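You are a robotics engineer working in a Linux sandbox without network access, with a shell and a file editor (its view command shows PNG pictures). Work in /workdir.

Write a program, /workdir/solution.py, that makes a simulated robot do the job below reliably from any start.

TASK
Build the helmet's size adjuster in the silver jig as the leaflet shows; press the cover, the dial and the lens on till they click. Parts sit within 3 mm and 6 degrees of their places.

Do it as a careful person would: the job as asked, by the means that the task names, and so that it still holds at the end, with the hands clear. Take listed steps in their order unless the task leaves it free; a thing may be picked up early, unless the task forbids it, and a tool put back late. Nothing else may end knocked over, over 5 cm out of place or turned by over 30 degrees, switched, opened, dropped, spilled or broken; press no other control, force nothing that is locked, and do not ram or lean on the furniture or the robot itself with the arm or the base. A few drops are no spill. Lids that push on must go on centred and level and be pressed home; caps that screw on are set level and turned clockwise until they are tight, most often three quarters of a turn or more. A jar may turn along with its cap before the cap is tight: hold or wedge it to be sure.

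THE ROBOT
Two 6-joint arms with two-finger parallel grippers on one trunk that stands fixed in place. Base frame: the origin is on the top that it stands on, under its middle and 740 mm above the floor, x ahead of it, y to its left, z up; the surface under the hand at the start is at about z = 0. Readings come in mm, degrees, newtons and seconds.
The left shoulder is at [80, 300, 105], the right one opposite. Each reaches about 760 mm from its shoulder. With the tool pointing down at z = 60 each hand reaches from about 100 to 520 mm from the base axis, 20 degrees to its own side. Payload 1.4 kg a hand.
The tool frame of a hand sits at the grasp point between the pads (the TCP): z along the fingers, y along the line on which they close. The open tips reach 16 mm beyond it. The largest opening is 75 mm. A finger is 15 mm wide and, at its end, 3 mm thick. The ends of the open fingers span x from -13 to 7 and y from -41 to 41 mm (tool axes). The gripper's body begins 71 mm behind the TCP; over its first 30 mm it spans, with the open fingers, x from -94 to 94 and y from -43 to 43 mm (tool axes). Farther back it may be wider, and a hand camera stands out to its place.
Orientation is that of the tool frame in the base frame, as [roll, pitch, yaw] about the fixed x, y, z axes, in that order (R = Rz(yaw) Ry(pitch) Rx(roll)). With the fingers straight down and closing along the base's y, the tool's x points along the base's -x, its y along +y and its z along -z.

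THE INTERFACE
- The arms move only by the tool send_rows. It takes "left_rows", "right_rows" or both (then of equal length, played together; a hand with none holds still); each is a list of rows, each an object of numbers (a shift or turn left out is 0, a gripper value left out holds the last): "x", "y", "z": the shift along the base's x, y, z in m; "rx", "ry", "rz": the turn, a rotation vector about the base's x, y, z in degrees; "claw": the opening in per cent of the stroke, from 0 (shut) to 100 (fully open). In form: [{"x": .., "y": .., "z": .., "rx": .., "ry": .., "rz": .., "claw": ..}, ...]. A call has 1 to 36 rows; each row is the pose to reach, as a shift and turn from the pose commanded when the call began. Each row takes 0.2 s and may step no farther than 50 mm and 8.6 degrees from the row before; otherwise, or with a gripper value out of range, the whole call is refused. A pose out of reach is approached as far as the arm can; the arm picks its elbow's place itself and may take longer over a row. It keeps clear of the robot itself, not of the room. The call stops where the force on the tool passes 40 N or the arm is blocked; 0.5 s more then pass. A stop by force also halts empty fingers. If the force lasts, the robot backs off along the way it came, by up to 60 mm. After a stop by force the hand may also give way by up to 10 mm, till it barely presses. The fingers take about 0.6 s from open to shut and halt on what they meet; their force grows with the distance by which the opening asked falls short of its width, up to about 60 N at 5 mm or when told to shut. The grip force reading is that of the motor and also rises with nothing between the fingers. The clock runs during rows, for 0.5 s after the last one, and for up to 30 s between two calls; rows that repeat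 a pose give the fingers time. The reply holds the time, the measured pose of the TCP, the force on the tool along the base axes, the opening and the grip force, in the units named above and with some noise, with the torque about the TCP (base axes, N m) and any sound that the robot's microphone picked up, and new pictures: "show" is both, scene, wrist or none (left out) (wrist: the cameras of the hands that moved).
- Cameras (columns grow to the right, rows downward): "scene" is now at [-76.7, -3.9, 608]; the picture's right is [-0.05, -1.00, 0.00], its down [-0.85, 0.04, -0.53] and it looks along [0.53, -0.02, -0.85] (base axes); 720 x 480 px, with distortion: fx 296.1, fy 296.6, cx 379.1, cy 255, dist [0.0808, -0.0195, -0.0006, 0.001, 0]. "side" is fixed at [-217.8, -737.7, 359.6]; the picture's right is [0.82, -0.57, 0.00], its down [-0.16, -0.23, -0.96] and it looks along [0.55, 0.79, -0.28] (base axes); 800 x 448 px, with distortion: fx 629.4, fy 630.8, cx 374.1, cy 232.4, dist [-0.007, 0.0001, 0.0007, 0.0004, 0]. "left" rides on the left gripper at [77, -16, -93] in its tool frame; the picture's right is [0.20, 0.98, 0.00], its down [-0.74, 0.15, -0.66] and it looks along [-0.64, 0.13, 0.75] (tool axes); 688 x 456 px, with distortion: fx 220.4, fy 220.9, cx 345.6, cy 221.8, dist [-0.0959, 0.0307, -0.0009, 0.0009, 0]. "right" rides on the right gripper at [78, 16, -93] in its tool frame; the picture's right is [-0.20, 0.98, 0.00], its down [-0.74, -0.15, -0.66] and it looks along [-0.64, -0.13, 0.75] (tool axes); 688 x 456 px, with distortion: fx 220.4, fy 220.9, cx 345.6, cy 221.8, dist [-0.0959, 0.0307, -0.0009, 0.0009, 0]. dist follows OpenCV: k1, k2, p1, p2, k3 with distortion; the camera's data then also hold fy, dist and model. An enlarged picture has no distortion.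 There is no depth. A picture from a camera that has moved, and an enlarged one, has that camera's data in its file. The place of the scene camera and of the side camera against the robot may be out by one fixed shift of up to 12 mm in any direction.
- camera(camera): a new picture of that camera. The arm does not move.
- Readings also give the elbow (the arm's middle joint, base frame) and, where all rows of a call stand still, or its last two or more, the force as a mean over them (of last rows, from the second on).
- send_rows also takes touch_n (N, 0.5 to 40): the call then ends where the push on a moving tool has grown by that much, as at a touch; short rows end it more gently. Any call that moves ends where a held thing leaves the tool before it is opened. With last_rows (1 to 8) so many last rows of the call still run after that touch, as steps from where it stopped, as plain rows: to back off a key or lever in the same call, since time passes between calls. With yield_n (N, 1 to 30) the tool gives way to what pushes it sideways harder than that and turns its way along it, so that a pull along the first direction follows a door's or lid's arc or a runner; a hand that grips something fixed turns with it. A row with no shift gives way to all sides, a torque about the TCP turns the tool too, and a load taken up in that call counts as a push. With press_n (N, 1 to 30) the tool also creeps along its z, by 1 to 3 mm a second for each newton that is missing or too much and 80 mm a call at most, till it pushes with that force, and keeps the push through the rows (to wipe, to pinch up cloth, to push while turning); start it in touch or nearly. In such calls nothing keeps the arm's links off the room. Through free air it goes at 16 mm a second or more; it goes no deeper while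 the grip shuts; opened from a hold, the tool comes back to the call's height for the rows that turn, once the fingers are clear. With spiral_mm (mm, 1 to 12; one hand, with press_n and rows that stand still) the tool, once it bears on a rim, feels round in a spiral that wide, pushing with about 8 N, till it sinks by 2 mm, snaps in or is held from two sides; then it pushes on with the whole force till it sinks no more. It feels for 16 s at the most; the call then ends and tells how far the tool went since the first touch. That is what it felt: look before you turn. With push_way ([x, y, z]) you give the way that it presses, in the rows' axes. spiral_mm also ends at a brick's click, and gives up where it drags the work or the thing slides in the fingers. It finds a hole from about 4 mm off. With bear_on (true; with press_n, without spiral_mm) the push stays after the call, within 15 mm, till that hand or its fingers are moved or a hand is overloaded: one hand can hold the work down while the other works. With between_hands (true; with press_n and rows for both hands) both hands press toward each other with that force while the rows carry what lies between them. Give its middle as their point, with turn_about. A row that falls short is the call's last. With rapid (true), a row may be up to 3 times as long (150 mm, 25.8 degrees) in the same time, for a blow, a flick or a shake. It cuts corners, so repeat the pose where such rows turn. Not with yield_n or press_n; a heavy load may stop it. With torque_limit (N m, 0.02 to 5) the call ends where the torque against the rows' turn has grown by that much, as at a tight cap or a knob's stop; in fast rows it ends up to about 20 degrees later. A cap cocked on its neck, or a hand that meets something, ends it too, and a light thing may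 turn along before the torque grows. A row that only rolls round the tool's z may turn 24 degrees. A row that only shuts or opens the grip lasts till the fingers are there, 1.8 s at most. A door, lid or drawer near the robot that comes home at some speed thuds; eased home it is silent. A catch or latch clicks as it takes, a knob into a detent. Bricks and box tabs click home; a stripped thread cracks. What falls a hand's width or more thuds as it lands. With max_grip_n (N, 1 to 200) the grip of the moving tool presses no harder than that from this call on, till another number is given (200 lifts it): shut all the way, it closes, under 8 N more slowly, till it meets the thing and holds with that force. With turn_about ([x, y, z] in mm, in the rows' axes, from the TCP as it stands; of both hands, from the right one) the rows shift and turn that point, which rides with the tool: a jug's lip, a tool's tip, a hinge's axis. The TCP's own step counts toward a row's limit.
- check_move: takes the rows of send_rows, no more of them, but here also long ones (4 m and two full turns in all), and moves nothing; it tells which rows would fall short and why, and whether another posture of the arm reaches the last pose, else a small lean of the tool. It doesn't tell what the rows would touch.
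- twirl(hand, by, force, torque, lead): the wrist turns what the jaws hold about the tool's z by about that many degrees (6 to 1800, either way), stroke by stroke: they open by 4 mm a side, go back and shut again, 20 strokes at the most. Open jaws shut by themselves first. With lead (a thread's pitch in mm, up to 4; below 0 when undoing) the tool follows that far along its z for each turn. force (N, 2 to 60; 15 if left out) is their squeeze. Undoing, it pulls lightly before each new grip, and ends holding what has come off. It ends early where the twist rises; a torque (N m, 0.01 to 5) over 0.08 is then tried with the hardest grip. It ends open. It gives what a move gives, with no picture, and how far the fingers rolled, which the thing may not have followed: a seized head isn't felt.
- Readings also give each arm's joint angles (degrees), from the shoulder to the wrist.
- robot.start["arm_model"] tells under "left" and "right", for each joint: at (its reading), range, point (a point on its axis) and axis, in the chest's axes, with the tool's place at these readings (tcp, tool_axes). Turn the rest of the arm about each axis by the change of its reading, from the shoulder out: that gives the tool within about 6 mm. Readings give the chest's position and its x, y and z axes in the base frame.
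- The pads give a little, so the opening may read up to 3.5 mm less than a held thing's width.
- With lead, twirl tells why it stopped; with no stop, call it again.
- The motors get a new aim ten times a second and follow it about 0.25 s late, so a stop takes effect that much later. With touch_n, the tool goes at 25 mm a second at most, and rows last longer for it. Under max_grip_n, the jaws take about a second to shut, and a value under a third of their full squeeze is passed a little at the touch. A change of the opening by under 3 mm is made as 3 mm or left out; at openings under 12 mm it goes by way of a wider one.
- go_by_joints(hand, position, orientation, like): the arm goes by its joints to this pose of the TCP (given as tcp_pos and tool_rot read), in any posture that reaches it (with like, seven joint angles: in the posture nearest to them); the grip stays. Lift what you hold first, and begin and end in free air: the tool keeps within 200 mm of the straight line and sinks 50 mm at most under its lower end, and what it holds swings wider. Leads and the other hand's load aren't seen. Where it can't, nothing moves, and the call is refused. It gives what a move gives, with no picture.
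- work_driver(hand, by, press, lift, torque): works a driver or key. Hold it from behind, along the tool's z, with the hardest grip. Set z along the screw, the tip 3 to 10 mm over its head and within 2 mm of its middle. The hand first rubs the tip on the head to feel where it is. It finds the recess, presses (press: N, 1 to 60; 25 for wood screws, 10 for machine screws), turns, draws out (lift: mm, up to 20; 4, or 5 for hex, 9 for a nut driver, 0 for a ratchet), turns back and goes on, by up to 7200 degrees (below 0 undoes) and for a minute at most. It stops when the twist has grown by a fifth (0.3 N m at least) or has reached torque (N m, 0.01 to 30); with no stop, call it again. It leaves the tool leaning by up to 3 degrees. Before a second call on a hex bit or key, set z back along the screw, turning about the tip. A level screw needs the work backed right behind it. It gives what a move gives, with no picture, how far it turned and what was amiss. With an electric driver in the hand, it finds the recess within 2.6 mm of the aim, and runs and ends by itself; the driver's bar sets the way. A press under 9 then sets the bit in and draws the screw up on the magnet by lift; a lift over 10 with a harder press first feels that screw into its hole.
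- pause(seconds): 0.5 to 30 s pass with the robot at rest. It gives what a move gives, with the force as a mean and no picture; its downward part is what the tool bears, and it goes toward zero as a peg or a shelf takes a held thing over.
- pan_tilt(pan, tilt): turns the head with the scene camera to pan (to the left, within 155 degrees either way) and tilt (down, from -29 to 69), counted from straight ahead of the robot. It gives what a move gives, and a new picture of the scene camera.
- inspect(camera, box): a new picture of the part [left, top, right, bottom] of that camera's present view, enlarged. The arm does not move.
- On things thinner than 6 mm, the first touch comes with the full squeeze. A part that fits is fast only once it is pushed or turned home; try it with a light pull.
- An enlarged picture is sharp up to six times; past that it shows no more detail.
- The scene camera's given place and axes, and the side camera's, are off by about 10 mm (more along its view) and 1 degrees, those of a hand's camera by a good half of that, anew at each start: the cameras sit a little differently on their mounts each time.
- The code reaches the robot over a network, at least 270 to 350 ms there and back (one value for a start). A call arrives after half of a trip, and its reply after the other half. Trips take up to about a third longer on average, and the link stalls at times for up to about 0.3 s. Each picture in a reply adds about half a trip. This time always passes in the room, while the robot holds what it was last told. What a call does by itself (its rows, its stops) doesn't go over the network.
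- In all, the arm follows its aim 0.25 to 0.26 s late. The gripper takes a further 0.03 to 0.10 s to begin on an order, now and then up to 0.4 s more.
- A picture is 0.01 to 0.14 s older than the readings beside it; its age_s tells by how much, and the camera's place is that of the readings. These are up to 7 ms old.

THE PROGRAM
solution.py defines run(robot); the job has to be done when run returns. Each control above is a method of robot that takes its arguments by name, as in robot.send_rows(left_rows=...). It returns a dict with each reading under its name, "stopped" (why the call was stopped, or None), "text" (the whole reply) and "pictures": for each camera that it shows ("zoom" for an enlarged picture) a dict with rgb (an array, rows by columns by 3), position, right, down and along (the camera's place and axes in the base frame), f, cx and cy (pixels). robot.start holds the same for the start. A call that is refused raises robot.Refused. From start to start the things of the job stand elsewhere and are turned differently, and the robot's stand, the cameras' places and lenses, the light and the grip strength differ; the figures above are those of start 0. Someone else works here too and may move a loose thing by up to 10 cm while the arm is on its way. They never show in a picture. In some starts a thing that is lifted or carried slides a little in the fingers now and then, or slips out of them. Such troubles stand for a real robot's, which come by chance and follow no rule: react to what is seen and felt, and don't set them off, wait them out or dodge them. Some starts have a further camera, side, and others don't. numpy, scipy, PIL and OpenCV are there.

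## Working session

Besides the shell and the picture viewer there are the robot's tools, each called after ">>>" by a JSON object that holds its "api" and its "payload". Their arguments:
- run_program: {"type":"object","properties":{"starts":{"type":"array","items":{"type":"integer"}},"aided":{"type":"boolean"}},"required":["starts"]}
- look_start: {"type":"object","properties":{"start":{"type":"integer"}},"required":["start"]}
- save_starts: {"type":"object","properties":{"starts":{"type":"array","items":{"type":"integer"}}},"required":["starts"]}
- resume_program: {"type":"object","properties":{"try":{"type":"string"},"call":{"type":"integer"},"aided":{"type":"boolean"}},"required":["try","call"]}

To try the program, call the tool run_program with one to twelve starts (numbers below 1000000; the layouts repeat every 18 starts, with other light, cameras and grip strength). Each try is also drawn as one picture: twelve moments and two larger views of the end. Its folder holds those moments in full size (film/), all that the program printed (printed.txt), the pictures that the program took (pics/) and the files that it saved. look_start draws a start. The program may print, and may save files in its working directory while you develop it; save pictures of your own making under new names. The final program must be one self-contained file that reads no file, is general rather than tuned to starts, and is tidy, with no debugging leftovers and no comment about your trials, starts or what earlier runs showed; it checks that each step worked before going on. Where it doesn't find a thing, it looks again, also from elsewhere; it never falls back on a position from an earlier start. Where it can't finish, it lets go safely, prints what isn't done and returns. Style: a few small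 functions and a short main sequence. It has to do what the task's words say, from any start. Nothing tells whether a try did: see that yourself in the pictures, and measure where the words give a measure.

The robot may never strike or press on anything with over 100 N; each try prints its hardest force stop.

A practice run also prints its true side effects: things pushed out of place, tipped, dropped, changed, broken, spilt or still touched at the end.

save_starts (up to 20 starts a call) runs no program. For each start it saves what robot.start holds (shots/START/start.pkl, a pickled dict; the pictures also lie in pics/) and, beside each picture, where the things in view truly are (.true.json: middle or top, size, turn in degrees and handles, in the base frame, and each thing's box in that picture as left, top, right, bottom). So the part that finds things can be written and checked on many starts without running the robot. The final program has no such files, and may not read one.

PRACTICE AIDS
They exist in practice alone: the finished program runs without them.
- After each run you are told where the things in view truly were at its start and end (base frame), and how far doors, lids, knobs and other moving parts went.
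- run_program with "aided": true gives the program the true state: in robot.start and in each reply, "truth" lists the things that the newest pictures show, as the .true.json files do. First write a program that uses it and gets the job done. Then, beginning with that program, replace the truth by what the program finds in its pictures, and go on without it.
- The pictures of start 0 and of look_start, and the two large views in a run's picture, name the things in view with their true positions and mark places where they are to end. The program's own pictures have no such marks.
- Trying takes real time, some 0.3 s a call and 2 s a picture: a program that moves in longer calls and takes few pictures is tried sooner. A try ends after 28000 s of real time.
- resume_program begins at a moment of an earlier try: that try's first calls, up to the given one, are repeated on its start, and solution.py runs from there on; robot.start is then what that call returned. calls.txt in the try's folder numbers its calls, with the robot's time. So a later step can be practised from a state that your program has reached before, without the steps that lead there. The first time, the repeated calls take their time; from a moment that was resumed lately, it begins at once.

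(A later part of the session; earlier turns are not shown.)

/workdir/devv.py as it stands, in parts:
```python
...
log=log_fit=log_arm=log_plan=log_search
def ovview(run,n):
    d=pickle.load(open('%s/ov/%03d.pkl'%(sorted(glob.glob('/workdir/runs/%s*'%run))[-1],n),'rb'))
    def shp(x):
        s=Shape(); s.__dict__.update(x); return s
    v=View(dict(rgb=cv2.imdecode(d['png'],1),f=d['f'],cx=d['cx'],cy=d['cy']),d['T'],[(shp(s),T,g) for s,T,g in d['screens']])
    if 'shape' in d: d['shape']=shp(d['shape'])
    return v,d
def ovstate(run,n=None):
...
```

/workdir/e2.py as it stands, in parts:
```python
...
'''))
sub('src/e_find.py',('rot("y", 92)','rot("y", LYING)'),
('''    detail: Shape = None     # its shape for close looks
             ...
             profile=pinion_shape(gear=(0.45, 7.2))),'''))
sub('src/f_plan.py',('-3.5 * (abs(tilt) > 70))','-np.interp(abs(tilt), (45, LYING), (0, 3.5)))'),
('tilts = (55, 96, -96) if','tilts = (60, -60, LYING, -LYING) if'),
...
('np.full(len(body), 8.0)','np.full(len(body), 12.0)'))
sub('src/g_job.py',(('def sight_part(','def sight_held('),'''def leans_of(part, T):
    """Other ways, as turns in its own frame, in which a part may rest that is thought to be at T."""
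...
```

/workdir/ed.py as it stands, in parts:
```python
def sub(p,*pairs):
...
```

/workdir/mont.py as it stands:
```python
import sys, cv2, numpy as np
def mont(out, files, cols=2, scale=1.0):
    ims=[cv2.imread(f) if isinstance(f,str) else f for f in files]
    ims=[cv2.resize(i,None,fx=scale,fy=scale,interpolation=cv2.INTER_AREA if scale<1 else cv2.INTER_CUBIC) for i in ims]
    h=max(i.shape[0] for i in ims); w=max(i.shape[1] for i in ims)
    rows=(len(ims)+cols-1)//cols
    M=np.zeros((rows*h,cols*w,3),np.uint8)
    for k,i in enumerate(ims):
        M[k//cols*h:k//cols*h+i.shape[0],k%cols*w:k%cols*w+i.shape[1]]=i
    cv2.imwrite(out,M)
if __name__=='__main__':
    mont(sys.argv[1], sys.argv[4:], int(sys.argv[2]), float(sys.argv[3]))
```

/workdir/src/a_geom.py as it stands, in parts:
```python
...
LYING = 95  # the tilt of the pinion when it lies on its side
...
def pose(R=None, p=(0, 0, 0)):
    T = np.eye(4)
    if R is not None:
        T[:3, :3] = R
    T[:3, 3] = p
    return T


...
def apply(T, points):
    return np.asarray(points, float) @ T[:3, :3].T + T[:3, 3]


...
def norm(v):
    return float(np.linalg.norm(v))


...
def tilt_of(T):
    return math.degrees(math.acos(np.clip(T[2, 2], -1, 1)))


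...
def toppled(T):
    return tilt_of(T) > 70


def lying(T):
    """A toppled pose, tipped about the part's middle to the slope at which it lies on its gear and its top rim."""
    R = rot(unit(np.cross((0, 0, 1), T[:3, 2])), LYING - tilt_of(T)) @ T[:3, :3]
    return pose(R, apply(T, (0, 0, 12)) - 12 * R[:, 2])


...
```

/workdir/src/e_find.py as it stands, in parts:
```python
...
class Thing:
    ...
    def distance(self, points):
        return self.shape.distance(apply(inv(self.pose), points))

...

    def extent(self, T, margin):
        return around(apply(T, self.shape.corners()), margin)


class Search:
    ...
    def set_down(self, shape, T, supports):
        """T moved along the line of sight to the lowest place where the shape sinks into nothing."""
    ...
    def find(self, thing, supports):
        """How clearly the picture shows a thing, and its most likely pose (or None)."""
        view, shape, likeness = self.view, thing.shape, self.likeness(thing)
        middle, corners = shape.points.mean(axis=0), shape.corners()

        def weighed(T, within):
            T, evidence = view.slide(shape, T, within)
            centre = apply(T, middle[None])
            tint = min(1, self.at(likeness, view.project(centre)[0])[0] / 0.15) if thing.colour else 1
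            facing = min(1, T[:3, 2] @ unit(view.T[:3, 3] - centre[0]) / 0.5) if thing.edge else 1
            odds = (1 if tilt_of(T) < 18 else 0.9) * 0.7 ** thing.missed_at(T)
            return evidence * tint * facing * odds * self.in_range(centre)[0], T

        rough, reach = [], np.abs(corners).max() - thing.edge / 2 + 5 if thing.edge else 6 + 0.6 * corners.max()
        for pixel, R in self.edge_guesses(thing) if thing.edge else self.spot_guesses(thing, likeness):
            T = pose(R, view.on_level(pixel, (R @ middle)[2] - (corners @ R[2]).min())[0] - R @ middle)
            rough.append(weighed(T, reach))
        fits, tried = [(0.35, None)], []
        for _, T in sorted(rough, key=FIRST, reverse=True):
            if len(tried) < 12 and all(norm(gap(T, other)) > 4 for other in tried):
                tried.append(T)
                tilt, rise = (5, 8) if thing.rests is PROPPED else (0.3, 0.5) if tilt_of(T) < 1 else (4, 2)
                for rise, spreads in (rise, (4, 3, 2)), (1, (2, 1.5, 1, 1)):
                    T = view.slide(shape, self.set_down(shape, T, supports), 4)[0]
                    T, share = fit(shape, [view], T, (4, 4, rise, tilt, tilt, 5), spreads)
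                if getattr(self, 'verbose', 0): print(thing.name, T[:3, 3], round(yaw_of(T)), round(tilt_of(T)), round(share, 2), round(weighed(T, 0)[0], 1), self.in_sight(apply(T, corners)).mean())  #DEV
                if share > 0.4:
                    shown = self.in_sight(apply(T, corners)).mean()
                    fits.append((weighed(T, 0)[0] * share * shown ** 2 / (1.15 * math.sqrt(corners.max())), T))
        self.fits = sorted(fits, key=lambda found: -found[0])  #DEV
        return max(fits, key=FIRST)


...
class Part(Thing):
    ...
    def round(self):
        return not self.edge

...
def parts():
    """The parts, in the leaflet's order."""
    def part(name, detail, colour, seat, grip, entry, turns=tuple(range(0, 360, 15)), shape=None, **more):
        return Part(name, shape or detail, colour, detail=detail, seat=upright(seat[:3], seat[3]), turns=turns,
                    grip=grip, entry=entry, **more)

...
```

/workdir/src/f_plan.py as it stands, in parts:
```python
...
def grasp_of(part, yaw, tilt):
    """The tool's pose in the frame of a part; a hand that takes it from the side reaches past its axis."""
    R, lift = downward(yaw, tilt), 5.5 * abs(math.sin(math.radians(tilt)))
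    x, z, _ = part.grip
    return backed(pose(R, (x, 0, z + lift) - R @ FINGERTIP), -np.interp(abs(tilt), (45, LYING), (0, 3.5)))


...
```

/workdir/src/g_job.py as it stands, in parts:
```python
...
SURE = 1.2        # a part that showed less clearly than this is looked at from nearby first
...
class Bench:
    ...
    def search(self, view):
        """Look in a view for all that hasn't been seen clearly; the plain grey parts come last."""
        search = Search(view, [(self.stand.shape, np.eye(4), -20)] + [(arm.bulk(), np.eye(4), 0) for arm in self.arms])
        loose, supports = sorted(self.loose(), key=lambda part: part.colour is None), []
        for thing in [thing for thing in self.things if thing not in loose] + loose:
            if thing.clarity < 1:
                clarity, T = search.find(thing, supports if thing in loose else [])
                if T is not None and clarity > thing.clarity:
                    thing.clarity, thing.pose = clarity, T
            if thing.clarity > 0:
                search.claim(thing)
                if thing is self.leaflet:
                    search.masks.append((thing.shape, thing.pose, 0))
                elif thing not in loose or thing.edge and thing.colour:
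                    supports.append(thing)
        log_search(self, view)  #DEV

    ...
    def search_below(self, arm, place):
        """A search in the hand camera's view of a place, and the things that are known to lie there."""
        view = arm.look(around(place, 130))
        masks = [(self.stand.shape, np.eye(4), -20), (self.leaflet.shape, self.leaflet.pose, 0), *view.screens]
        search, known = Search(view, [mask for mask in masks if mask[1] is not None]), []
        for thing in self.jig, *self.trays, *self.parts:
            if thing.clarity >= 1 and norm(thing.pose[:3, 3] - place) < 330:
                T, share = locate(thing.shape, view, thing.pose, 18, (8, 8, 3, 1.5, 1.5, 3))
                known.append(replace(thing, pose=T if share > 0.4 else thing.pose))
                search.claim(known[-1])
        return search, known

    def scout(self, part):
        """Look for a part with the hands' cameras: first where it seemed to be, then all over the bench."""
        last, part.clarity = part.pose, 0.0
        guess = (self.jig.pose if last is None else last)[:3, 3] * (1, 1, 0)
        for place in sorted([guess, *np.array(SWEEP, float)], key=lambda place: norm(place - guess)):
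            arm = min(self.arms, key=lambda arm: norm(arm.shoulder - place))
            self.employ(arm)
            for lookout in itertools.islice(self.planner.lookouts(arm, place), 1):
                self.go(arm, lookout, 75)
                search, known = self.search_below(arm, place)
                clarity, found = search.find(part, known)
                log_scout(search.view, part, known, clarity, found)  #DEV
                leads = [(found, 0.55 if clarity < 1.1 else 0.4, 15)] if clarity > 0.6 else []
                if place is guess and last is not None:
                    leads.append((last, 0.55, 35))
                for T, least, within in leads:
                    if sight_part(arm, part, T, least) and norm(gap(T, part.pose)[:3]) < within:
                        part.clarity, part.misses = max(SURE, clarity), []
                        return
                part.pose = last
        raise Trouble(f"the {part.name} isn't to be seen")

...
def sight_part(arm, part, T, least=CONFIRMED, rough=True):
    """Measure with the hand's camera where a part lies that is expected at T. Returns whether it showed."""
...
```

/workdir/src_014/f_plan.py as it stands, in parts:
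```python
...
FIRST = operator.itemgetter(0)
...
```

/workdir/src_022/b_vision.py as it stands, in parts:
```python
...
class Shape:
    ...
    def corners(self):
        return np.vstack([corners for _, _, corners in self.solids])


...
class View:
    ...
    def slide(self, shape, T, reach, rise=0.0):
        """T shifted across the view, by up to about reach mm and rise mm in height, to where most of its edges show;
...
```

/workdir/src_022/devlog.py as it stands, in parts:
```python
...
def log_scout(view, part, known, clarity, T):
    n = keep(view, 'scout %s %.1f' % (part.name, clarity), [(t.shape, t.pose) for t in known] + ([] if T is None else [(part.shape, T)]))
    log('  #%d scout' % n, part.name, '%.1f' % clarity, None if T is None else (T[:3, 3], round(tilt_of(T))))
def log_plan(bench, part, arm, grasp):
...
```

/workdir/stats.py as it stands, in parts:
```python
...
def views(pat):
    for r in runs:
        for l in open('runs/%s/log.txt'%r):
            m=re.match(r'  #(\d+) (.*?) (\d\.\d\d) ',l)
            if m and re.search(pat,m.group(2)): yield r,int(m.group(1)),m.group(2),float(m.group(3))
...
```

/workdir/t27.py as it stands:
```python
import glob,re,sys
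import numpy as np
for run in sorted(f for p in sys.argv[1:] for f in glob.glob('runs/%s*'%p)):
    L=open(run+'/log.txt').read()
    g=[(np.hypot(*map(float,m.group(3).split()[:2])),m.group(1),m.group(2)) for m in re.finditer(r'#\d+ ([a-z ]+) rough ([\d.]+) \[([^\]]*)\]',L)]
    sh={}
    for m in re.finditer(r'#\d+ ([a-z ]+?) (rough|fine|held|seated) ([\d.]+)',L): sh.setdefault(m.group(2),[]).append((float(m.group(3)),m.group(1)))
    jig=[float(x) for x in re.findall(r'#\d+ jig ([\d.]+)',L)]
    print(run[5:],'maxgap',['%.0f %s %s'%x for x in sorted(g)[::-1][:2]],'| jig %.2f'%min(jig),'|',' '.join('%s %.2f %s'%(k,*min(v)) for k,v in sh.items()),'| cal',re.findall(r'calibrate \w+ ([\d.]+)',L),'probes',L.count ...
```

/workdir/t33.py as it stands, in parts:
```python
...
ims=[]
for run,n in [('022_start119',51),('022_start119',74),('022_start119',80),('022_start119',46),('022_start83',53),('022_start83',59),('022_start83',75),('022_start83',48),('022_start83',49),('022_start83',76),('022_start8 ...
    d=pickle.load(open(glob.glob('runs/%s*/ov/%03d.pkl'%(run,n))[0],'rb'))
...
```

```bash
cd /workdir; cp -r src src_024; python t27.py 024 | cut -c1-260; for s in 137 155 173 191; do echo == $s; sed -n '/== pinion/,/== cover/p' runs/024_start$s/log.txt | cut -c1-150 | sed -e 's/  */ /g; s/\[ /[/g' | grep -E "plan|grasp|TROUBLE|spot|rough|fine|!|scout|touch" ; done
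```

```text
024_start137 maxgap ['27 pinion 0.75', '24 pinion 0.29'] | jig 0.63 | rough 0.29 pinion fine 0.57 housing held 0.60 pinion seated 0.00 pinion | cal ['0.94', '0.95'] probes 2 wring 2 DOUBT 0 scouts 1 -50: 0
024_start155 maxgap ['50 pinion 0.31', '27 pinion 0.76'] | jig 0.67 | rough 0.31 pinion fine 0.63 housing held 0.63 housing seated 0.00 pinion | cal ['0.97', '0.97'] probes 0 wring 1 DOUBT 0 scouts 3 -50: 0
024_start173 maxgap ['22 ratchet ring 0.75', '22 housing 0.50'] | jig 0.68 | rough 0.47 right band fine 0.62 pinion held 0.57 pinion seated 0.00 pinion | cal ['0.93', '0.96'] probes 5 wring 3 DOUBT 0 scouts 1 -50: 0
024_start191 maxgap ['65 pinion 0.28', '24 pinion 0.73'] | jig 0.68 | rough 0.28 pinion fine 0.59 housing held 0.58 housing seated 0.00 pinion | cal ['0.95', '0.97'] probes 4 wring 0 DOUBT 0 scouts 1 -50: 0
024_start73 maxgap ['11 spacer 0.83', '9 right band 0.69'] | jig 0.65 | rough 0.67 housing fine 0.64 housing held 0.63 housing seated 0.00 pinion | cal ['0.96', '0.98'] probes 0 wring 1 DOUBT 0 scouts 0 -50: 0
024_start77 maxgap ['13 spacer 0.77', '13 housing 0.61'] | jig 0.62 | rough 0.58 housing fine 0.62 pinion held 0.59 housing seated 0.00 pinion | cal ['0.95', '0.97'] probes 1 wring 1 DOUBT 0 scouts 1 -50: 0
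024_start78 maxgap ['8 housing 0.66', '7 spacer 0.73'] | jig 0.65 | rough 0.66 housing fine 0.68 left band held 0.66 pinion seated 0.00 pinion | cal ['0.97', '0.94'] probes 3 wring 0 DOUBT 0 scouts 1 -50: 0
024_start79 maxgap ['13 cover 0.89', '10 left band 0.71'] | jig 0.63 | rough 0.58 housing fine 0.61 left band held 0.63 housing seated 0.00 pinion | cal ['0.96', '0.97'] probes 1 wring 1 DOUBT 0 scouts 0 -50: 0
024_start81 maxgap ['15 housing 0.63', '14 housing 0.60'] | jig 0.63 | rough 0.60 housing fine 0.64 housing held 0.63 right band seated 0.00 pinion | cal ['0.96', '0.57', '0.95'] probes 1 wring 2 DOUBT 0 scouts 0 -50: 0
024_start82 maxgap ['5 lamp board 0.80', '4 spacer 0.75'] | jig 0.66 | rough 0.63 housing fine 0.64 pinion held 0.63 pinion seated 0.00 pinion | cal ['0.97', '0.95'] probes 1 wring 2 DOUBT 0 scouts 0 -50: 0
024_start84 maxgap ['7 lens 0.77', '7 spacer 0.82'] | jig 0.65 | rough 0.62 housing fine 0.60 housing held 0.58 housing seated 0.00 pinion | cal ['0.96', '0.97'] probes 5 wring 1 DOUBT 0 scouts 0 -50: 0
024_start85 maxgap ['12 dial 0.73', '9 spacer 0.73'] | jig 0.65 | rough 0.60 housing fine 0.60 housing held 0.63 housing seated 0.00 pinion | cal ['0.96', '0.95'] probes 2 wring 3 DOUBT 0 scouts 0 -50: 0
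== 137
 #49 scout pinion 0.6 (array([470.6, -299.5, 11.4]), 111)
 #50 pinion rough 0.29 [19.5 13.2 5.7 -7.9 8.2 169.8] at [490.9 -286.1 13.7] tilt 90
 #51 pinion rough 0.75 [23.1 -13.8 -2.9 1.5 4.1 178.4] at [317.8 -331.5 6.5] tilt 94
 plan pinion right cost 134 tilt 60 lean 37 room 1.4 [-22.7 191.4 69.9 -28.6 24.5 16.4]
 #52 pinion rough 0.71 [-0.9 -4.5 1.1 -1.2 0.4 -0.6] at [316.8 -336.0 7.8] tilt 95
 #53 pinion fine 0.64 [-0.0 0.4 -0.0 -1.0 0.1 -0.3] at [316.8 -335.5 7.9] tilt 95
 grasp [-0.9 0.4 2.0 0.0 -0.2 0.3] F [-4.0, -1.9, 6.6] open 22.5
 spot [280.0 -330.0 1.5] 101 20
 touch [0.6 0.6 -2.4 -0.3 -0.0 0.2] F [-0.5, -0.4, 2.4] open 10.5
 touch [1.5 3.1 -2.8 0.7 -0.2 -0.1] F [-0.6, -1.2, 5.4] open 10.5
 plan pinion right cost 2 tilt 0 lean 0 room 14.0 [-6.5 267.1 88.3 0.0 -0.0 2.3]
 #55 pinion rough 0.74 [3.6 -1.1 -1.3 0.1 1.5 3.6] at [285.1 -328.0 -1.3] tilt 2
 #56 pinion fine 0.65 [0.1 0.5 -0.8 0.2 0.2 -0.1] at [285.2 -327.5 -2.1] tilt 2
 grasp [-0.5 0.2 0.1 -0.2 -0.2 0.1] F [-0.4, -0.2, 0.7] open 22.5
== 155
 #40 scout pinion 1.1 (array([472.2, -305.3, 12.0]), 115)
 #41 pinion rough 0.31 [45.0 21.9 -10.5 14.3 -13.7 -176.8] at [518.2 -283.5 -2.5] tilt 86
 #42 pinion rough 0.76 [22.7 -14.4 -3.1 0.8 32.1 -161.6] at [317.7 -332.0 6.8] tilt 94
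 plan pinion right cost 169 tilt 60 lean 41 room -5.2 [-30.2 206.7 60.9 -21.5 35.8 20.8]
 #43 pinion rough 0.72 [-1.0 -4.5 -0.8 -0.0 0.1 -0.4] at [316.7 -336.5 6.2] tilt 95
 #44 pinion fine 0.68 [-0.4 0.9 0.6 1.1 -0.2 0.3] at [316.3 -335.6 6.8] tilt 95
 grasp [-2.9 -1.7 3.7 0.3 0.6 -1.9] F [-12.3, -2.9, 12.5] open 22.6
TROUBLE the fingers don't get round the pinion
 #46 scout pinion 0.8 (array([298.5, -330.9, -0.8]), 1)
 #47 pinion rough 0.38 [6.9 -1.1 -6.6 1.1 15.9 10.9] at [305.4 -331.9 -7.4] tilt 16
 #48 pinion rough 0.76 [20.9 -11.4 -0.2 0.3 30.2 -162.7] at [318.0 -331.1 6.3] tilt 94
 plan pinion right cost 196 tilt 95 lean 7 room 2.8 [-1.5 284.6 77.4 -0.5 -7.3 3.9]
 #49 pinion rough 0.78 [-0.1 0.5 -0.4 -0.1 1.4 -0.1] at [317.9 -330.7 6.1] tilt 94
 #50 pinion fine 0.70 [0.2 -1.5 -0.7 1.0 1.5 -0.1] at [318.0 -332.2 5.7] tilt 94
 grasp [-0.4 -0.4 0.3 -0.4 0.4 -0.1] F [-0.9, -0.4, -0.5] open 22.6
 spot [400.0 -210.0 7.2] 133 93
 touch [1.3 0.5 -2.2 0.1 -0.3 -0.4] F [0.8, -0.6, 3.9] open 12.7
 #52 scout pinion 1.3 (array([400.1, -213.9, 9.3]), 95)
 #53 pinion rough 0.75 [0.4 -0.2 -1.3 -4.3 -5.9 -0.1] at [400.5 -214.2 7.9] tilt 96
 plan pinion right cost 108 tilt 60 lean 36 room 3.2 [9.1 267.5 72.9 -33.2 14.9 36.8]
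 #54 pinion rough 0.70 [1.5 0.4 1.7 7.3 9.2 0.2] at [402.0 -213.7 9.5] tilt 94
 #55 pinion fine 0.63 [-0.3 2.0 -0.0 -1.0 -0.0 0.0] at [401.7 -211.8 9.6] tilt 94
 grasp [-0.7 -0.2 0.1 0.4 0.5 -0.1] F [-3.3, -2.0, 2.9] open 22.9
 spot [370.0 -210.0 1.5] 79 20
 touch [3.1 0.6 5.2 -0.6 -0.8 0.6] F [-0.9, -0.2, 2.1] open 10.3
 touch [4.6 -0.1 3.1 -0.5 -1.3 0.4] F [0.8, -0.6, 3.8] open 10.3
 plan pinion right cost 3 tilt 0 lean 0 room 14.0 [16.3 371.1 88.3 0.0 -0.0 2.8]
 #57 pinion rough 0.72 [5.8 1.7 -1.1 -0.2 1.2 2.2] at [380.4 -208.4 -1.1] tilt 1
 #58 pinion fine 0.67 [-0.5 -0.2 -0.4 0.0 0.3 -0.0] at [379.8 -208.6 -1.5] tilt 1
 grasp [0.1 0.1 -0.4 0.1 -0.3 0.2] F [-0.1, 0.6, 0.9] open 22.3
== 173
 #45 scout pinion 1.4 (array([317.6, -334.6, 10.8]), 95)
 #46 pinion rough 0.55 [0.2 0.0 -0.1 -1.3 -2.8 0.3] at [317.8 -334.5 10.7] tilt 98
 plan pinion right cost 109 tilt 60 lean 37 room 4.6 [-24.3 194.4 72.8 -27.5 26.1 18.2]
 #47 pinion rough 0.69 [-0.3 -2.6 -1.6 -1.0 0.7 -1.2] at [317.5 -337.1 8.6] tilt 94
 #48 pinion fine 0.62 [-0.1 0.8 0.1 -0.3 0.3 -0.1] at [317.5 -336.3 8.8] tilt 95
 grasp [-0.8 -0.8 1.8 0.2 0.4 -0.9] F [-6.9, -3.5, 9.9] open 22.3
 spot [280.0 -330.0 1.5] 101 20
 touch [1.8 -0.2 -0.8 -0.1 -0.5 0.1] F [0.2, -0.1, 3.1] open 10.3
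 plan pinion right cost 2 tilt 0 lean 0 room 14.0 [-7.1 267.7 88.3 0.0 -0.0 3.2]
 #50 pinion rough 0.74 [2.0 0.3 -0.5 0.3 1.9 7.9] at [283.8 -329.9 -0.5] tilt 2
 #51 pinion fine 0.72 [0.2 0.2 -0.3 0.2 0.0 -0.0] at [284.0 -329.8 -0.8] tilt 2
 grasp [-0.5 0.7 -0.5 -0.4 -0.1 0.1] F [1.7, 0.2, 0.0] open 22.3
== 191
 #43 scout pinion 1.0 (array([471.4, -303.4, 10.6]), 110)
 #44 pinion rough 0.28 [61.7 19.3 -2.8 -10.4 -4.5 4.0] at [533.8 -284.1 4.7] tilt 100
 #45 pinion rough 0.73 [21.8 -10.9 -0.7 -2.0 -4.7 -168.9] at [317.9 -330.6 6.4] tilt 94
 plan pinion right cost 130 tilt 60 lean 37 room 1.2 [-22.8 191.9 69.6 -28.4 24.9 16.7]
 #46 pinion rough 0.72 [-1.3 -4.8 1.6 -1.2 0.6 -0.9] at [316.6 -335.4 8.2] tilt 94
 #47 pinion fine 0.67 [0.4 1.1 -0.1 -0.7 0.3 0.2] at [317.0 -334.3 8.3] tilt 95
 grasp [-1.3 -0.5 1.6 0.3 0.1 -0.3] F [-6.3, -1.8, 8.9] open 22.1
 spot [280.0 -330.0 1.2] 101 17
 touch [0.5 0.5 -2.0 0.1 -0.2 0.4] F [-0.3, 0.8, 3.1] open 10.3
 plan pinion right cost 2 tilt 0 lean 0 room 14.0 [-7.0 266.4 88.3 0.0 -0.0 3.0]
 #49 pinion rough 0.76 [4.3 0.1 -0.6 0.2 1.6 1.1] at [284.8 -329.4 -0.6] tilt 2
 #50 pinion fine 0.70 [-0.4 0.5 -0.6 0.1 0.1 -0.5] at [284.3 -328.9 -1.2] tilt 2
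 grasp [0.5 -0.5 -0.0 0.1 0.3 0.4] F [-0.5, 0.4, 1.1] open 22.3
```

```bash
cd /workdir && python - <<'E'
from mont import mont
mont('v/a.png',['runs/024_start137/ov/049.jpg','runs/024_start155/ov/040.jpg','runs/024_start155/ov/046.jpg','runs/024_start191/ov/043.jpg'],2,1)
E
for s in 137 155 173 191; do grep -o "pinion [0-9.]* ([^)]*)" runs/024_start$s/log.txt | tr '\n' ';'; echo; done; grep -B12 -A6 TROUBLE runs/024_start173/log.txt | cut -c1-150 | sed -e 's/  */ /g; s/\[ /[/g'
```

```text
pinion 0.9 (295,-317,11 t99);pinion 0.9 (295,-317,11 t99);pinion 0.9 (295,-318,10 t100);pinion 0.9 (295,-318,10 t100);pinion 0.6 (array([ 470.6, -299.5,   11.4]);
pinion 1.1 (295,-318,11 t100);pinion 1.0 (295,-318,11 t100);pinion 1.0 (295,-318,11 t100);pinion 1.1 (array([ 472.2, -305.3,   12.0]);pinion 1.0 (297,-320,7 t99);pinion 0.8 (array([ 298.5, -330.9,   -0.8]);pinion 1.3 (array([ 400.1, -213.9,    9.3]);
pinion 1.5 (324,-320,10 t98);pinion 1.4 (325,-320,10 t98);pinion 1.4 (array([ 317.6, -334.6,   10.8]);
pinion 1.1 (296,-320,8 t100);pinion 1.1 (296,-320,8 t100);pinion 1.0 (array([ 471.4, -303.4,   10.6]);
 down 4 [-0.0 -0.2 5.9 -0.0 -0.2 0.0] F [0.3, 0.2, -0.4] open 12.9
 down 0 [0.3 -0.2 1.5 -0.2 -0.0 0.1] F [-0.7, -0.4, 0.2] open 12.9
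 press [0.4 -0.4 -0.5 -0.4 -0.1 0.1] F [0.1, -3.9, 6.6] open 12.9
 open F [0.1, 0.1, 3.5] open 23.0
 #30 jig 0.73 [-0.2 0.3 0.0 -0.0 -0.2 0.1] at [290.1 -89.7 0.0] tilt 0
 #31 left band seated 0.79 [-0.9 -0.5 0.5 0.1 0.0 -0.1] at [289.4 -40.0 15.2] tilt 0
== right band t=219
 snapshot call 119
 plan right band right cost 16 tilt 8 lean 8 room 9.2 [74.5 481.6 88.6 -7.0 3.7 26.6]
 go room 38 [0.7 0.5 3.5 0.2 0.5 -0.2] F [-1.0, 1.3, 1.1] open 23.0
 go room 44 [1.2 3.1 5.4 -0.1 -0.3 -0.6] F [-0.2, -0.2, 0.9] open 23.0
 #32 right band rough 0.47 [15.8 5.0 12.4 -0.9 -8.7 -0.3] at [204.7 164.0 12.6] tilt 9
TROUBLE the right band isn't where it seemed to be
 go room 46 [1.2 0.6 2.0 -0.2 -0.3 0.6] F [-0.9, -1.1, 0.4] open 31.1
 stand 0.92 [-26.0 3.4 -1.8 0.2 -0.6 0.6]
 #33 search leaflet 5.4 (464,-90,0 t1); jig 5.2 (290,-90,0 t0); rail tray 5.7 (371,189,-1 t0); peg tray 4.6 (354,-369,1 t1); right band 2.8 (208,104,
 snapshot call 133
 plan right band right cost 5 tilt 0 lean 1 room 9.2 [71.6 453.1 84.5 -1.0 0.6 30.4]
 go room 26 [-0.7 0.0 -0.2 -0.0 -0.0 -0.5] F [-0.7, -1.4, -1.0] open 23.0
```

View /workdir/v/a.png

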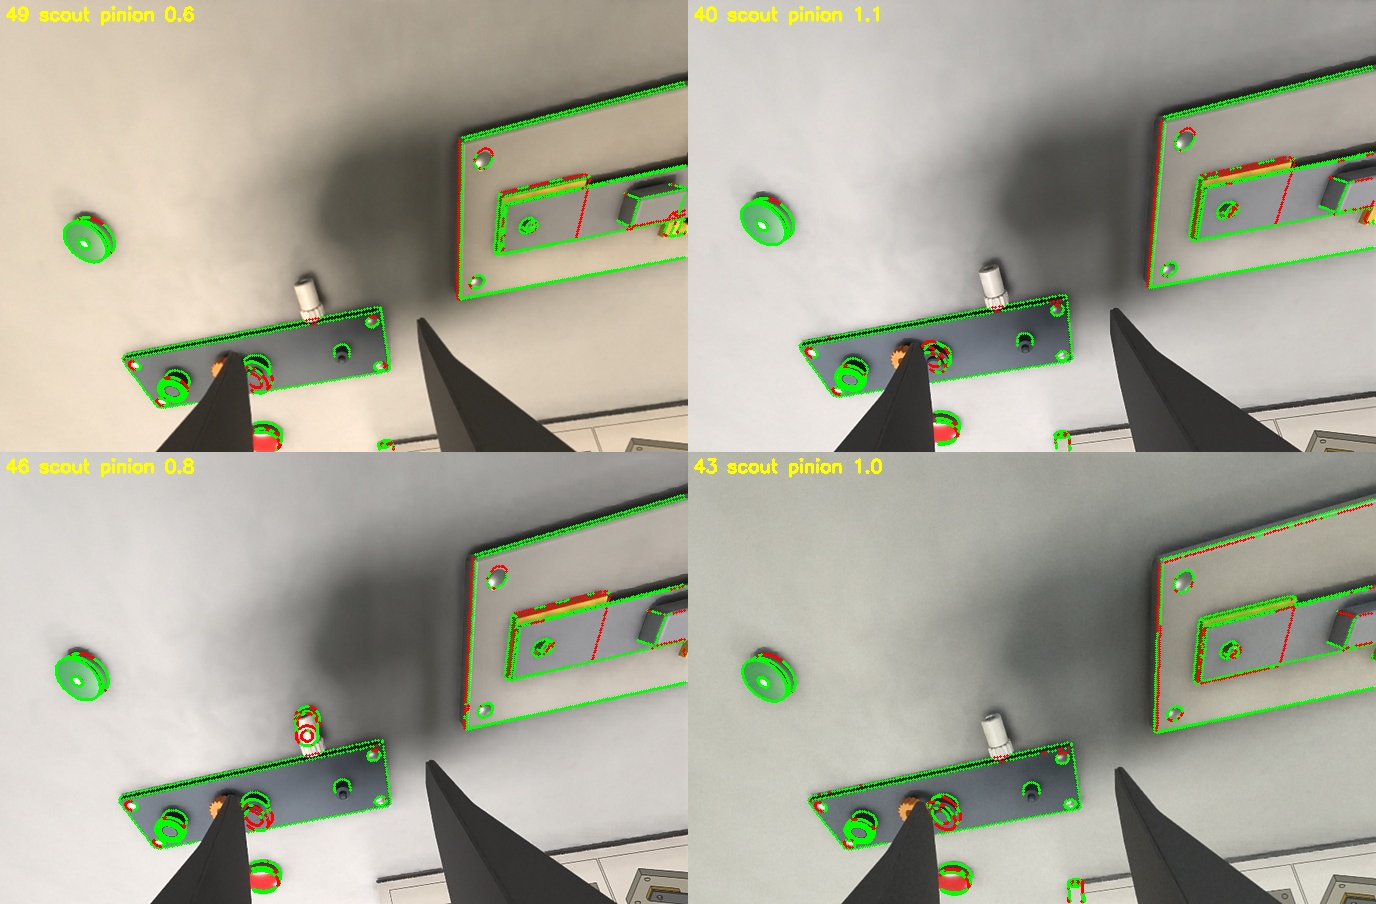

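```bash
cd /workdir && cat > t40.py <<'E'
from devv import *
import re
for run,n in (('024_start137',49),('024_start155',40),('024_start155',46),('024_start191',43),('022_start119',70),('022_start119',76)):
    txt=open('runs/%s/log.txt'%run).read(); call=int(re.findall(r'snapshot call (\d+)',txt[:txt.index('#%d scout'%n)])[-1])
    b=ovstate(run,call); v,d=ovview(run,n); part=b.parts[3]; part.clarity=0; arm=b.arms[1]; arm.look=lambda *a:v
    search,known=b.search_below(arm,part.pose[:3,3]*(1,1,0)); search.verbose='-v' in sys.argv
    t0=time.time(); c,T=search.find(part,known); print(run,n,'%.1fs'%(time.time()-t0),[('%.2f'%c,apply(T,(0,0,12)).round(),round(tilt_of(T)),T[:2,2].round(1)) for c,T in search.fits[:3] if T is not None])
E
python t40.py -v
```

```text
pinion [ 298.11 -330.96    0.48] 0 1 0.39 9.1 1.0
pinion [ 291.74 -330.01    9.14] -2 81 0.55 4.1 1.0
pinion [ 321.05 -332.37    4.25] 2 112 0.83 4.0 1.0
pinion [ 472.21 -301.21   10.26] 2 111 0.59 5.9 0.975
pinion [ 318.42 -326.46    8.03] 16 111 0.64 4.5 1.0
pinion [ 470.61 -299.48   11.36] 13 111 0.6 6.0 1.0
pinion [ 289.13 -331.     12.99] 14 86 0.47 4.8 1.0
pinion [ 300.96 -325.19    8.62] -78 79 0.48 2.7 1.0
pinion [ 450.8  -156.03    6.08] 96 97 0.53 0.8 0.7125
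pinion [ 473.63 -304.72    9.62] -11 113 0.6 4.8 0.9875
pinion [ 291.52 -329.89    9.59] -4 82 0.55 4.4 1.0
pinion [ 458.97 -175.4     7.29] -75 103 0.55 0.0 0.25
024_start137 49 1.6s [('0.65', array([ 460., -301.,    7.]), 111, array([-0.9, -0.1])), ('0.60', array([ 461., -302.,    6.]), 111, array([-0.9, -0.1])), ('0.60', array([ 310., -333.,   -0.]), 112, array([-0.9, -0.1]))]
pinion [ 297.81 -331.83   -0.66] 0 0 0.42 11.6 1.0
pinion [ 321.98 -332.75    2.69] 2 112 0.81 5.9 1.0
pinion [ 292.16 -331.12    8.85] -2 84 0.54 3.6 1.0
pinion [ 305.95 -326.48   -2.73] -83 83 0.49 2.1 1.0
pinion [ 290.45 -331.65   10.73] 11 87 0.44 4.0 1.0
pinion [ 466.57 -293.94   12.56] 32 115 0.41 2.3 1.0
pinion [ 472.16 -305.3    12.04] -2 115 0.63 9.4 1.0
pinion [ 306.74 -326.75   -4.65] -91 83 0.49 2.5 1.0
pinion [ 291.46 -330.95   10.16] 2 84 0.53 3.5 1.0
pinion [ 321.9  -332.62    2.83] 14 112 0.81 6.1 1.0
pinion [ 444.57 -304.8    12.41] -179 106 0.51 4.4 1.0
pinion [ 446.65 -304.62   10.65] 169 104 0.53 4.2 1.0
024_start155 40 1.6s [('1.07', array([ 461., -305.,    7.]), 115, array([-0.9,  0. ])), ('0.90', array([ 311., -334.,   -2.]), 112, array([-0.9, -0.1])), ('0.88', array([ 298., -332.,   11.]), 0, array([-0.,  0.]))]
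pinion [ 298.46 -330.88   -0.76] 0 1 0.4 11.2 1.0
pinion [ 320.83 -331.51    4.56] 2 112 0.82 3.8 1.0
pinion [ 471.54 -303.35   13.1 ] -3 117 0.52 8.8 0.9875
pinion [ 289.41 -331.26   12.27] 16 86 0.43 5.0 1.0
pinion [ 287.58 -329.53   16.69] 0 87 0.5 4.0 1.0
pinion [ 467.26 -290.01    9.39] 34 110 0.38 2.7 1.0
pinion [ 300.56 -324.55   11.67] -79 81 0.47 3.3 1.0
pinion [ 469.   -303.79   15.13] -12 117 0.53 7.8 1.0
pinion [ 447.06 -301.41    8.76] 153 96 0.53 6.2 1.0
pinion [ 319.21 -326.06    5.36] 17 109 0.54 3.9 1.0
pinion [ 293.14 -330.38    6.12] -4 79 0.57 3.5 1.0
pinion [ 300.51 -324.14    8.9 ] -91 81 0.41 2.5 1.0
024_start155 46 1.5s [('0.82', array([ 298., -331.,   11.]), 1, array([0., 0.])), ('0.81', array([ 461., -303.,    8.]), 117, array([-0.9,  0. ])), ('0.75', array([ 458., -303.,   10.]), 117, array([-0.9,  0.1]))]
pinion [ 298.1  -330.52   -0.19] 0 0 0.37 8.5 1.0
pinion [ 288.71 -328.37   13.75] -2 78 0.48 3.4 1.0
pinion [ 471.39 -303.36   10.57] -7 110 0.56 10.1 0.9875
pinion [ 320.67 -331.25    5.35] 2 111 0.78 6.7 1.0
pinion [ 303.86 -324.35    4.06] -93 80 0.39 3.8 1.0
pinion [ 291.53 -329.2     8.85] -6 77 0.53 0.9 1.0
pinion [ 303.31 -324.34    4.48] -79 80 0.43 2.9 1.0
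pinion [ 471.29 -303.38   10.59] -1 110 0.55 9.3 0.9875
pinion [ 314.81 -329.66   13.42] -8 104 0.66 5.5 1.0
pinion [ 308.36 -345.9     3.63] -91 104 0.42 3.4 1.0
pinion [ 455.54 -301.41   -1.98] 0 0 0.52 2.3 1.0
pinion [ 307.72 -347.13   -3.72] -77 103 0.66 3.8 1.0
024_start191 43 1.3s [('0.98', array([ 460., -302.,    6.]), 110, array([-0.9,  0.1])), ('0.94', array([ 310., -332.,    1.]), 111, array([-0.9, -0.1])), ('0.90', array([ 460., -302.,    7.]), 110, array([-0.9,  0.1]))]
pinion [ 282.96 -329.15    6.59] -95 89 0.78 6.3 1.0
pinion [ 281.97 -332.52   -2.38] 2 0 0.44 7.7 1.0
pinion [ 278.59 -352.83    9.59] -104 95 0.5 4.5 1.0
pinion [ 282.92 -329.14    6.63] -112 89 0.79 6.5 1.0
pinion [ 451.84 -268.21   -1.37] 0 0 0.47 1.0 0.8
pinion [ 460.21 -299.13   -0.55] 0 0 0.97 0.0 1.0
pinion [ 457.9  -254.84    7.  ] 77 106 0.57 0.4 0.5
pinion [ 282.99 -329.15    6.54] -69 89 0.78 6.2 1.0
pinion [ 440.2  -249.6    12.76] 121 97 0.59 0.0 0.25
pinion [ 460.83 -254.95    6.72] 60 98 0.47 0.6 0.5
pinion [ 281.7  -353.17    3.55] 63 89 0.53 5.3 1.0
pinion [ 299.52 -339.12    2.57] -14 113 0.61 3.7 1.0
022_start119 70 1.0s [('0.92', array([ 282., -341.,    7.]), 89, array([-0.1, -1. ])), ('0.89', array([ 282., -341.,    7.]), 89, array([-0.1, -1. ])), ('0.88', array([ 282., -341.,    7.]), 89, array([-0.1, -1. ]))]
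pinion [ 285.37 -329.27    4.13] -86 85 0.73 5.8 1.0
pinion [ 281.91 -331.06   -3.03] 0 0 0.45 9.7 1.0
pinion [ 470.44 -301.48   13.13] 0 115 0.56 6.6 1.0
pinion [ 470.71 -299.53   12.75] 12 115 0.57 6.7 1.0
pinion [ 470.94 -302.49   12.78] -11 115 0.57 6.6 1.0
pinion [ 445.64 -300.91   10.78] 164 99 0.56 5.5 1.0
pinion [ 285.21 -329.03    4.73] -91 87 0.67 8.6 1.0
pinion [ 446.18 -301.09   10.37] 179 99 0.54 5.2 1.0
pinion [ 446.64 -301.42    9.92] -173 99 0.49 4.7 1.0
pinion [ 285.4  -329.29    4.05] -83 85 0.73 6.4 1.0
pinion [ 469.33 -292.25   11.27] 31 116 0.49 3.3 1.0
pinion [ 474.01 -304.44   10.01] -23 114 0.57 6.5 0.975
022_start119 76 1.1s [('1.03', array([ 284., -341.,    5.]), 87, array([-0.1, -1. ])), ('0.85', array([ 284., -341.,    5.]), 85, array([-0.1, -1. ])), ('0.78', array([ 282., -331.,    9.]), 0, array([-0.,  0.]))]
```

```bash
cd /workdir && python - <<'E'
from ed import sub
sub('src/f_plan.py',('(45, LYING), (0, 3.5)','(60, LYING), (0, 3.5)'))
sub('src/e_find.py',
('''    def extent(self, T, margin):''','''    def apart(self, A, B):
        """How far its middle at one pose is from its middle at another."""
        middle = self.shape.corners().mean(axis=0)
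        return norm(apply(A, middle) - apply(B, middle))

    def extent(self, T, margin):'''),
('''        """How clearly the picture shows a thing, and its most likely pose (or None)."""''','''        """The poses at which the picture seems to show a thing, each with how clearly it does; the best first."""'''),
('''        fits, tried = [(0.35, None)], []''','''        fits, tried = [], []'''),
('''                    T = view.slide(shape, self.set_down(shape, T, supports), 4)[0]
''','''                    T = view.slide(shape, self.set_down(shape, lying(T) if toppled(T) else T, supports), 4)[0]
'''),
('''        self.fits = sorted(fits, key=lambda found: -found[0])  #DEV
        return max(fits, key=FIRST)''','''        found = []
        for clarity, T in sorted(fits, key=FIRST, reverse=True):
            if clarity > 0.35 and all(thing.apart(T, other) > 10 or toppled(T) != toppled(other) for _, other in found):
                found.append((clarity, T))
        return found'''))
sub('src/g_job.py',
('''                clarity, T = search.find(thing, supports if thing in loose else [])
                if T is not None and clarity > thing.clarity:
                    thing.clarity, thing.pose = clarity, T
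''','''                found = search.find(thing, supports if thing in loose else [])
                thing.clarity, thing.pose = max([(thing.clarity, thing.pose), *found], key=FIRST)
'''),
('''        for thing in self.jig, *self.trays, *self.parts:
            if thing.clarity >= 1 and norm(thing.pose[:3, 3] - place) < 330:''','''        for thing in self.leaflet, self.jig, *self.trays, *self.parts:
            if thing.clarity >= 1 and thing.distance(place) < 280:'''),
(('''                clarity, found = search.find(part, known)''','''                part.pose = last'''),'''                found = search.find(part, known)[:3]
                log_scout(search.view, part, known, *(found + [(0, None)])[0])  #DEV
                leads = [(T, 0.55 if clarity < SURE else 0.4, 15) for clarity, T in found if clarity > 0.55]
                if place is guess and last is not None:
                    leads.append((last, 0.55, 35))
                for T, least, within in leads:
                    if sight_part(arm, part, T, least) and part.apart(T, part.pose) < within:
                        part.clarity, part.misses = SURE, []
                        return
'''))
E
sed -i "s/t0=time.time(); c,T=search.find(part,known);/t0=time.time(); search.fits=search.find(part,known);/" t40.py; python t40.py; grep -n "\.find(\|\.fits" t4.py t3.py; grep -n "def search_below" -A14 src/g_job.py
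```

```text
024_start137 49 1.4s [('1.01', array([ 310., -333.,   -1.]), 111, array([-0.9, -0.1])), ('0.65', array([ 460., -302.,    7.]), 110, array([-0.9, -0.1])), ('0.61', array([ 303., -328.,    9.]), 94, array([-1. , -0.2]))]
024_start155 40 1.5s [('1.03', array([ 311., -334.,   -2.]), 111, array([-0.9, -0.1])), ('0.88', array([ 298., -332.,   11.]), 0, array([-0.,  0.])), ('0.42', array([ 302., -330.,   10.]), 91, array([1. , 0.2]))]
024_start155 46 1.5s [('0.82', array([ 298., -331.,   11.]), 1, array([0., 0.])), ('0.65', array([ 310., -332.,    0.]), 111, array([-0.9, -0.1])), ('0.44', array([ 305., -331.,    8.]), 83, array([ 1. , -0.1]))]
024_start191 43 1.2s [('1.19', array([ 306., -331.,    5.]), 98, array([-1. , -0.1]))]
022_start119 70 1.0s [('0.93', array([ 282., -341.,    7.]), 89, array([-0.1, -1. ])), ('0.61', array([ 282., -332.,   10.]), 0, array([0., 0.]))]
022_start119 76 1.0s [('1.32', array([ 284., -340.,    7.]), 92, array([-0.1, -1. ])), ('0.78', array([ 282., -331.,    9.]), 0, array([-0.,  0.]))]
t3.py:13:        t1=time.time(); P,sh=S.find(th,[] if th.name in('rail','peg') else sup); ts.append(time.time()-t1)
t3.py:15:        far=[f[0] for f in S.fits if f[1] is not None and norm(f[1][:2,3]-P[:2,3])>25]+[0]; q='/%.0f/%.0f'%(S.fits[0][0],far[0])
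103:    def search_below(self, arm, place):
104-        """A search in the hand camera's view of a place, and the things that are known to lie there."""
105-        view = arm.look(around(place, 130))
106-        masks = [(self.stand.shape, np.eye(4), -20), (self.leaflet.shape, self.leaflet.pose, 0), *view.screens]
107-        search, known = Search(view, [mask for mask in masks if mask[1] is not None]), []
108-        for thing in self.leaflet, self.jig, *self.trays, *self.parts:
109-            if thing.clarity >= 1 and thing.distance(place) < 280:
110-                T, share = locate(thing.shape, view, thing.pose, 18, (8, 8, 3, 1.5, 1.5, 3))
111-                known.append(replace(thing, pose=T if share > 0.4 else thing.pose))
112-                search.claim(known[-1])
113-        return search, known
114-
115-    def scout(self, part):
116-        """Look for a part with the hands' cameras: first where it seemed to be, then all over the bench."""
117-        last, part.clarity = part.pose, 0.0
```

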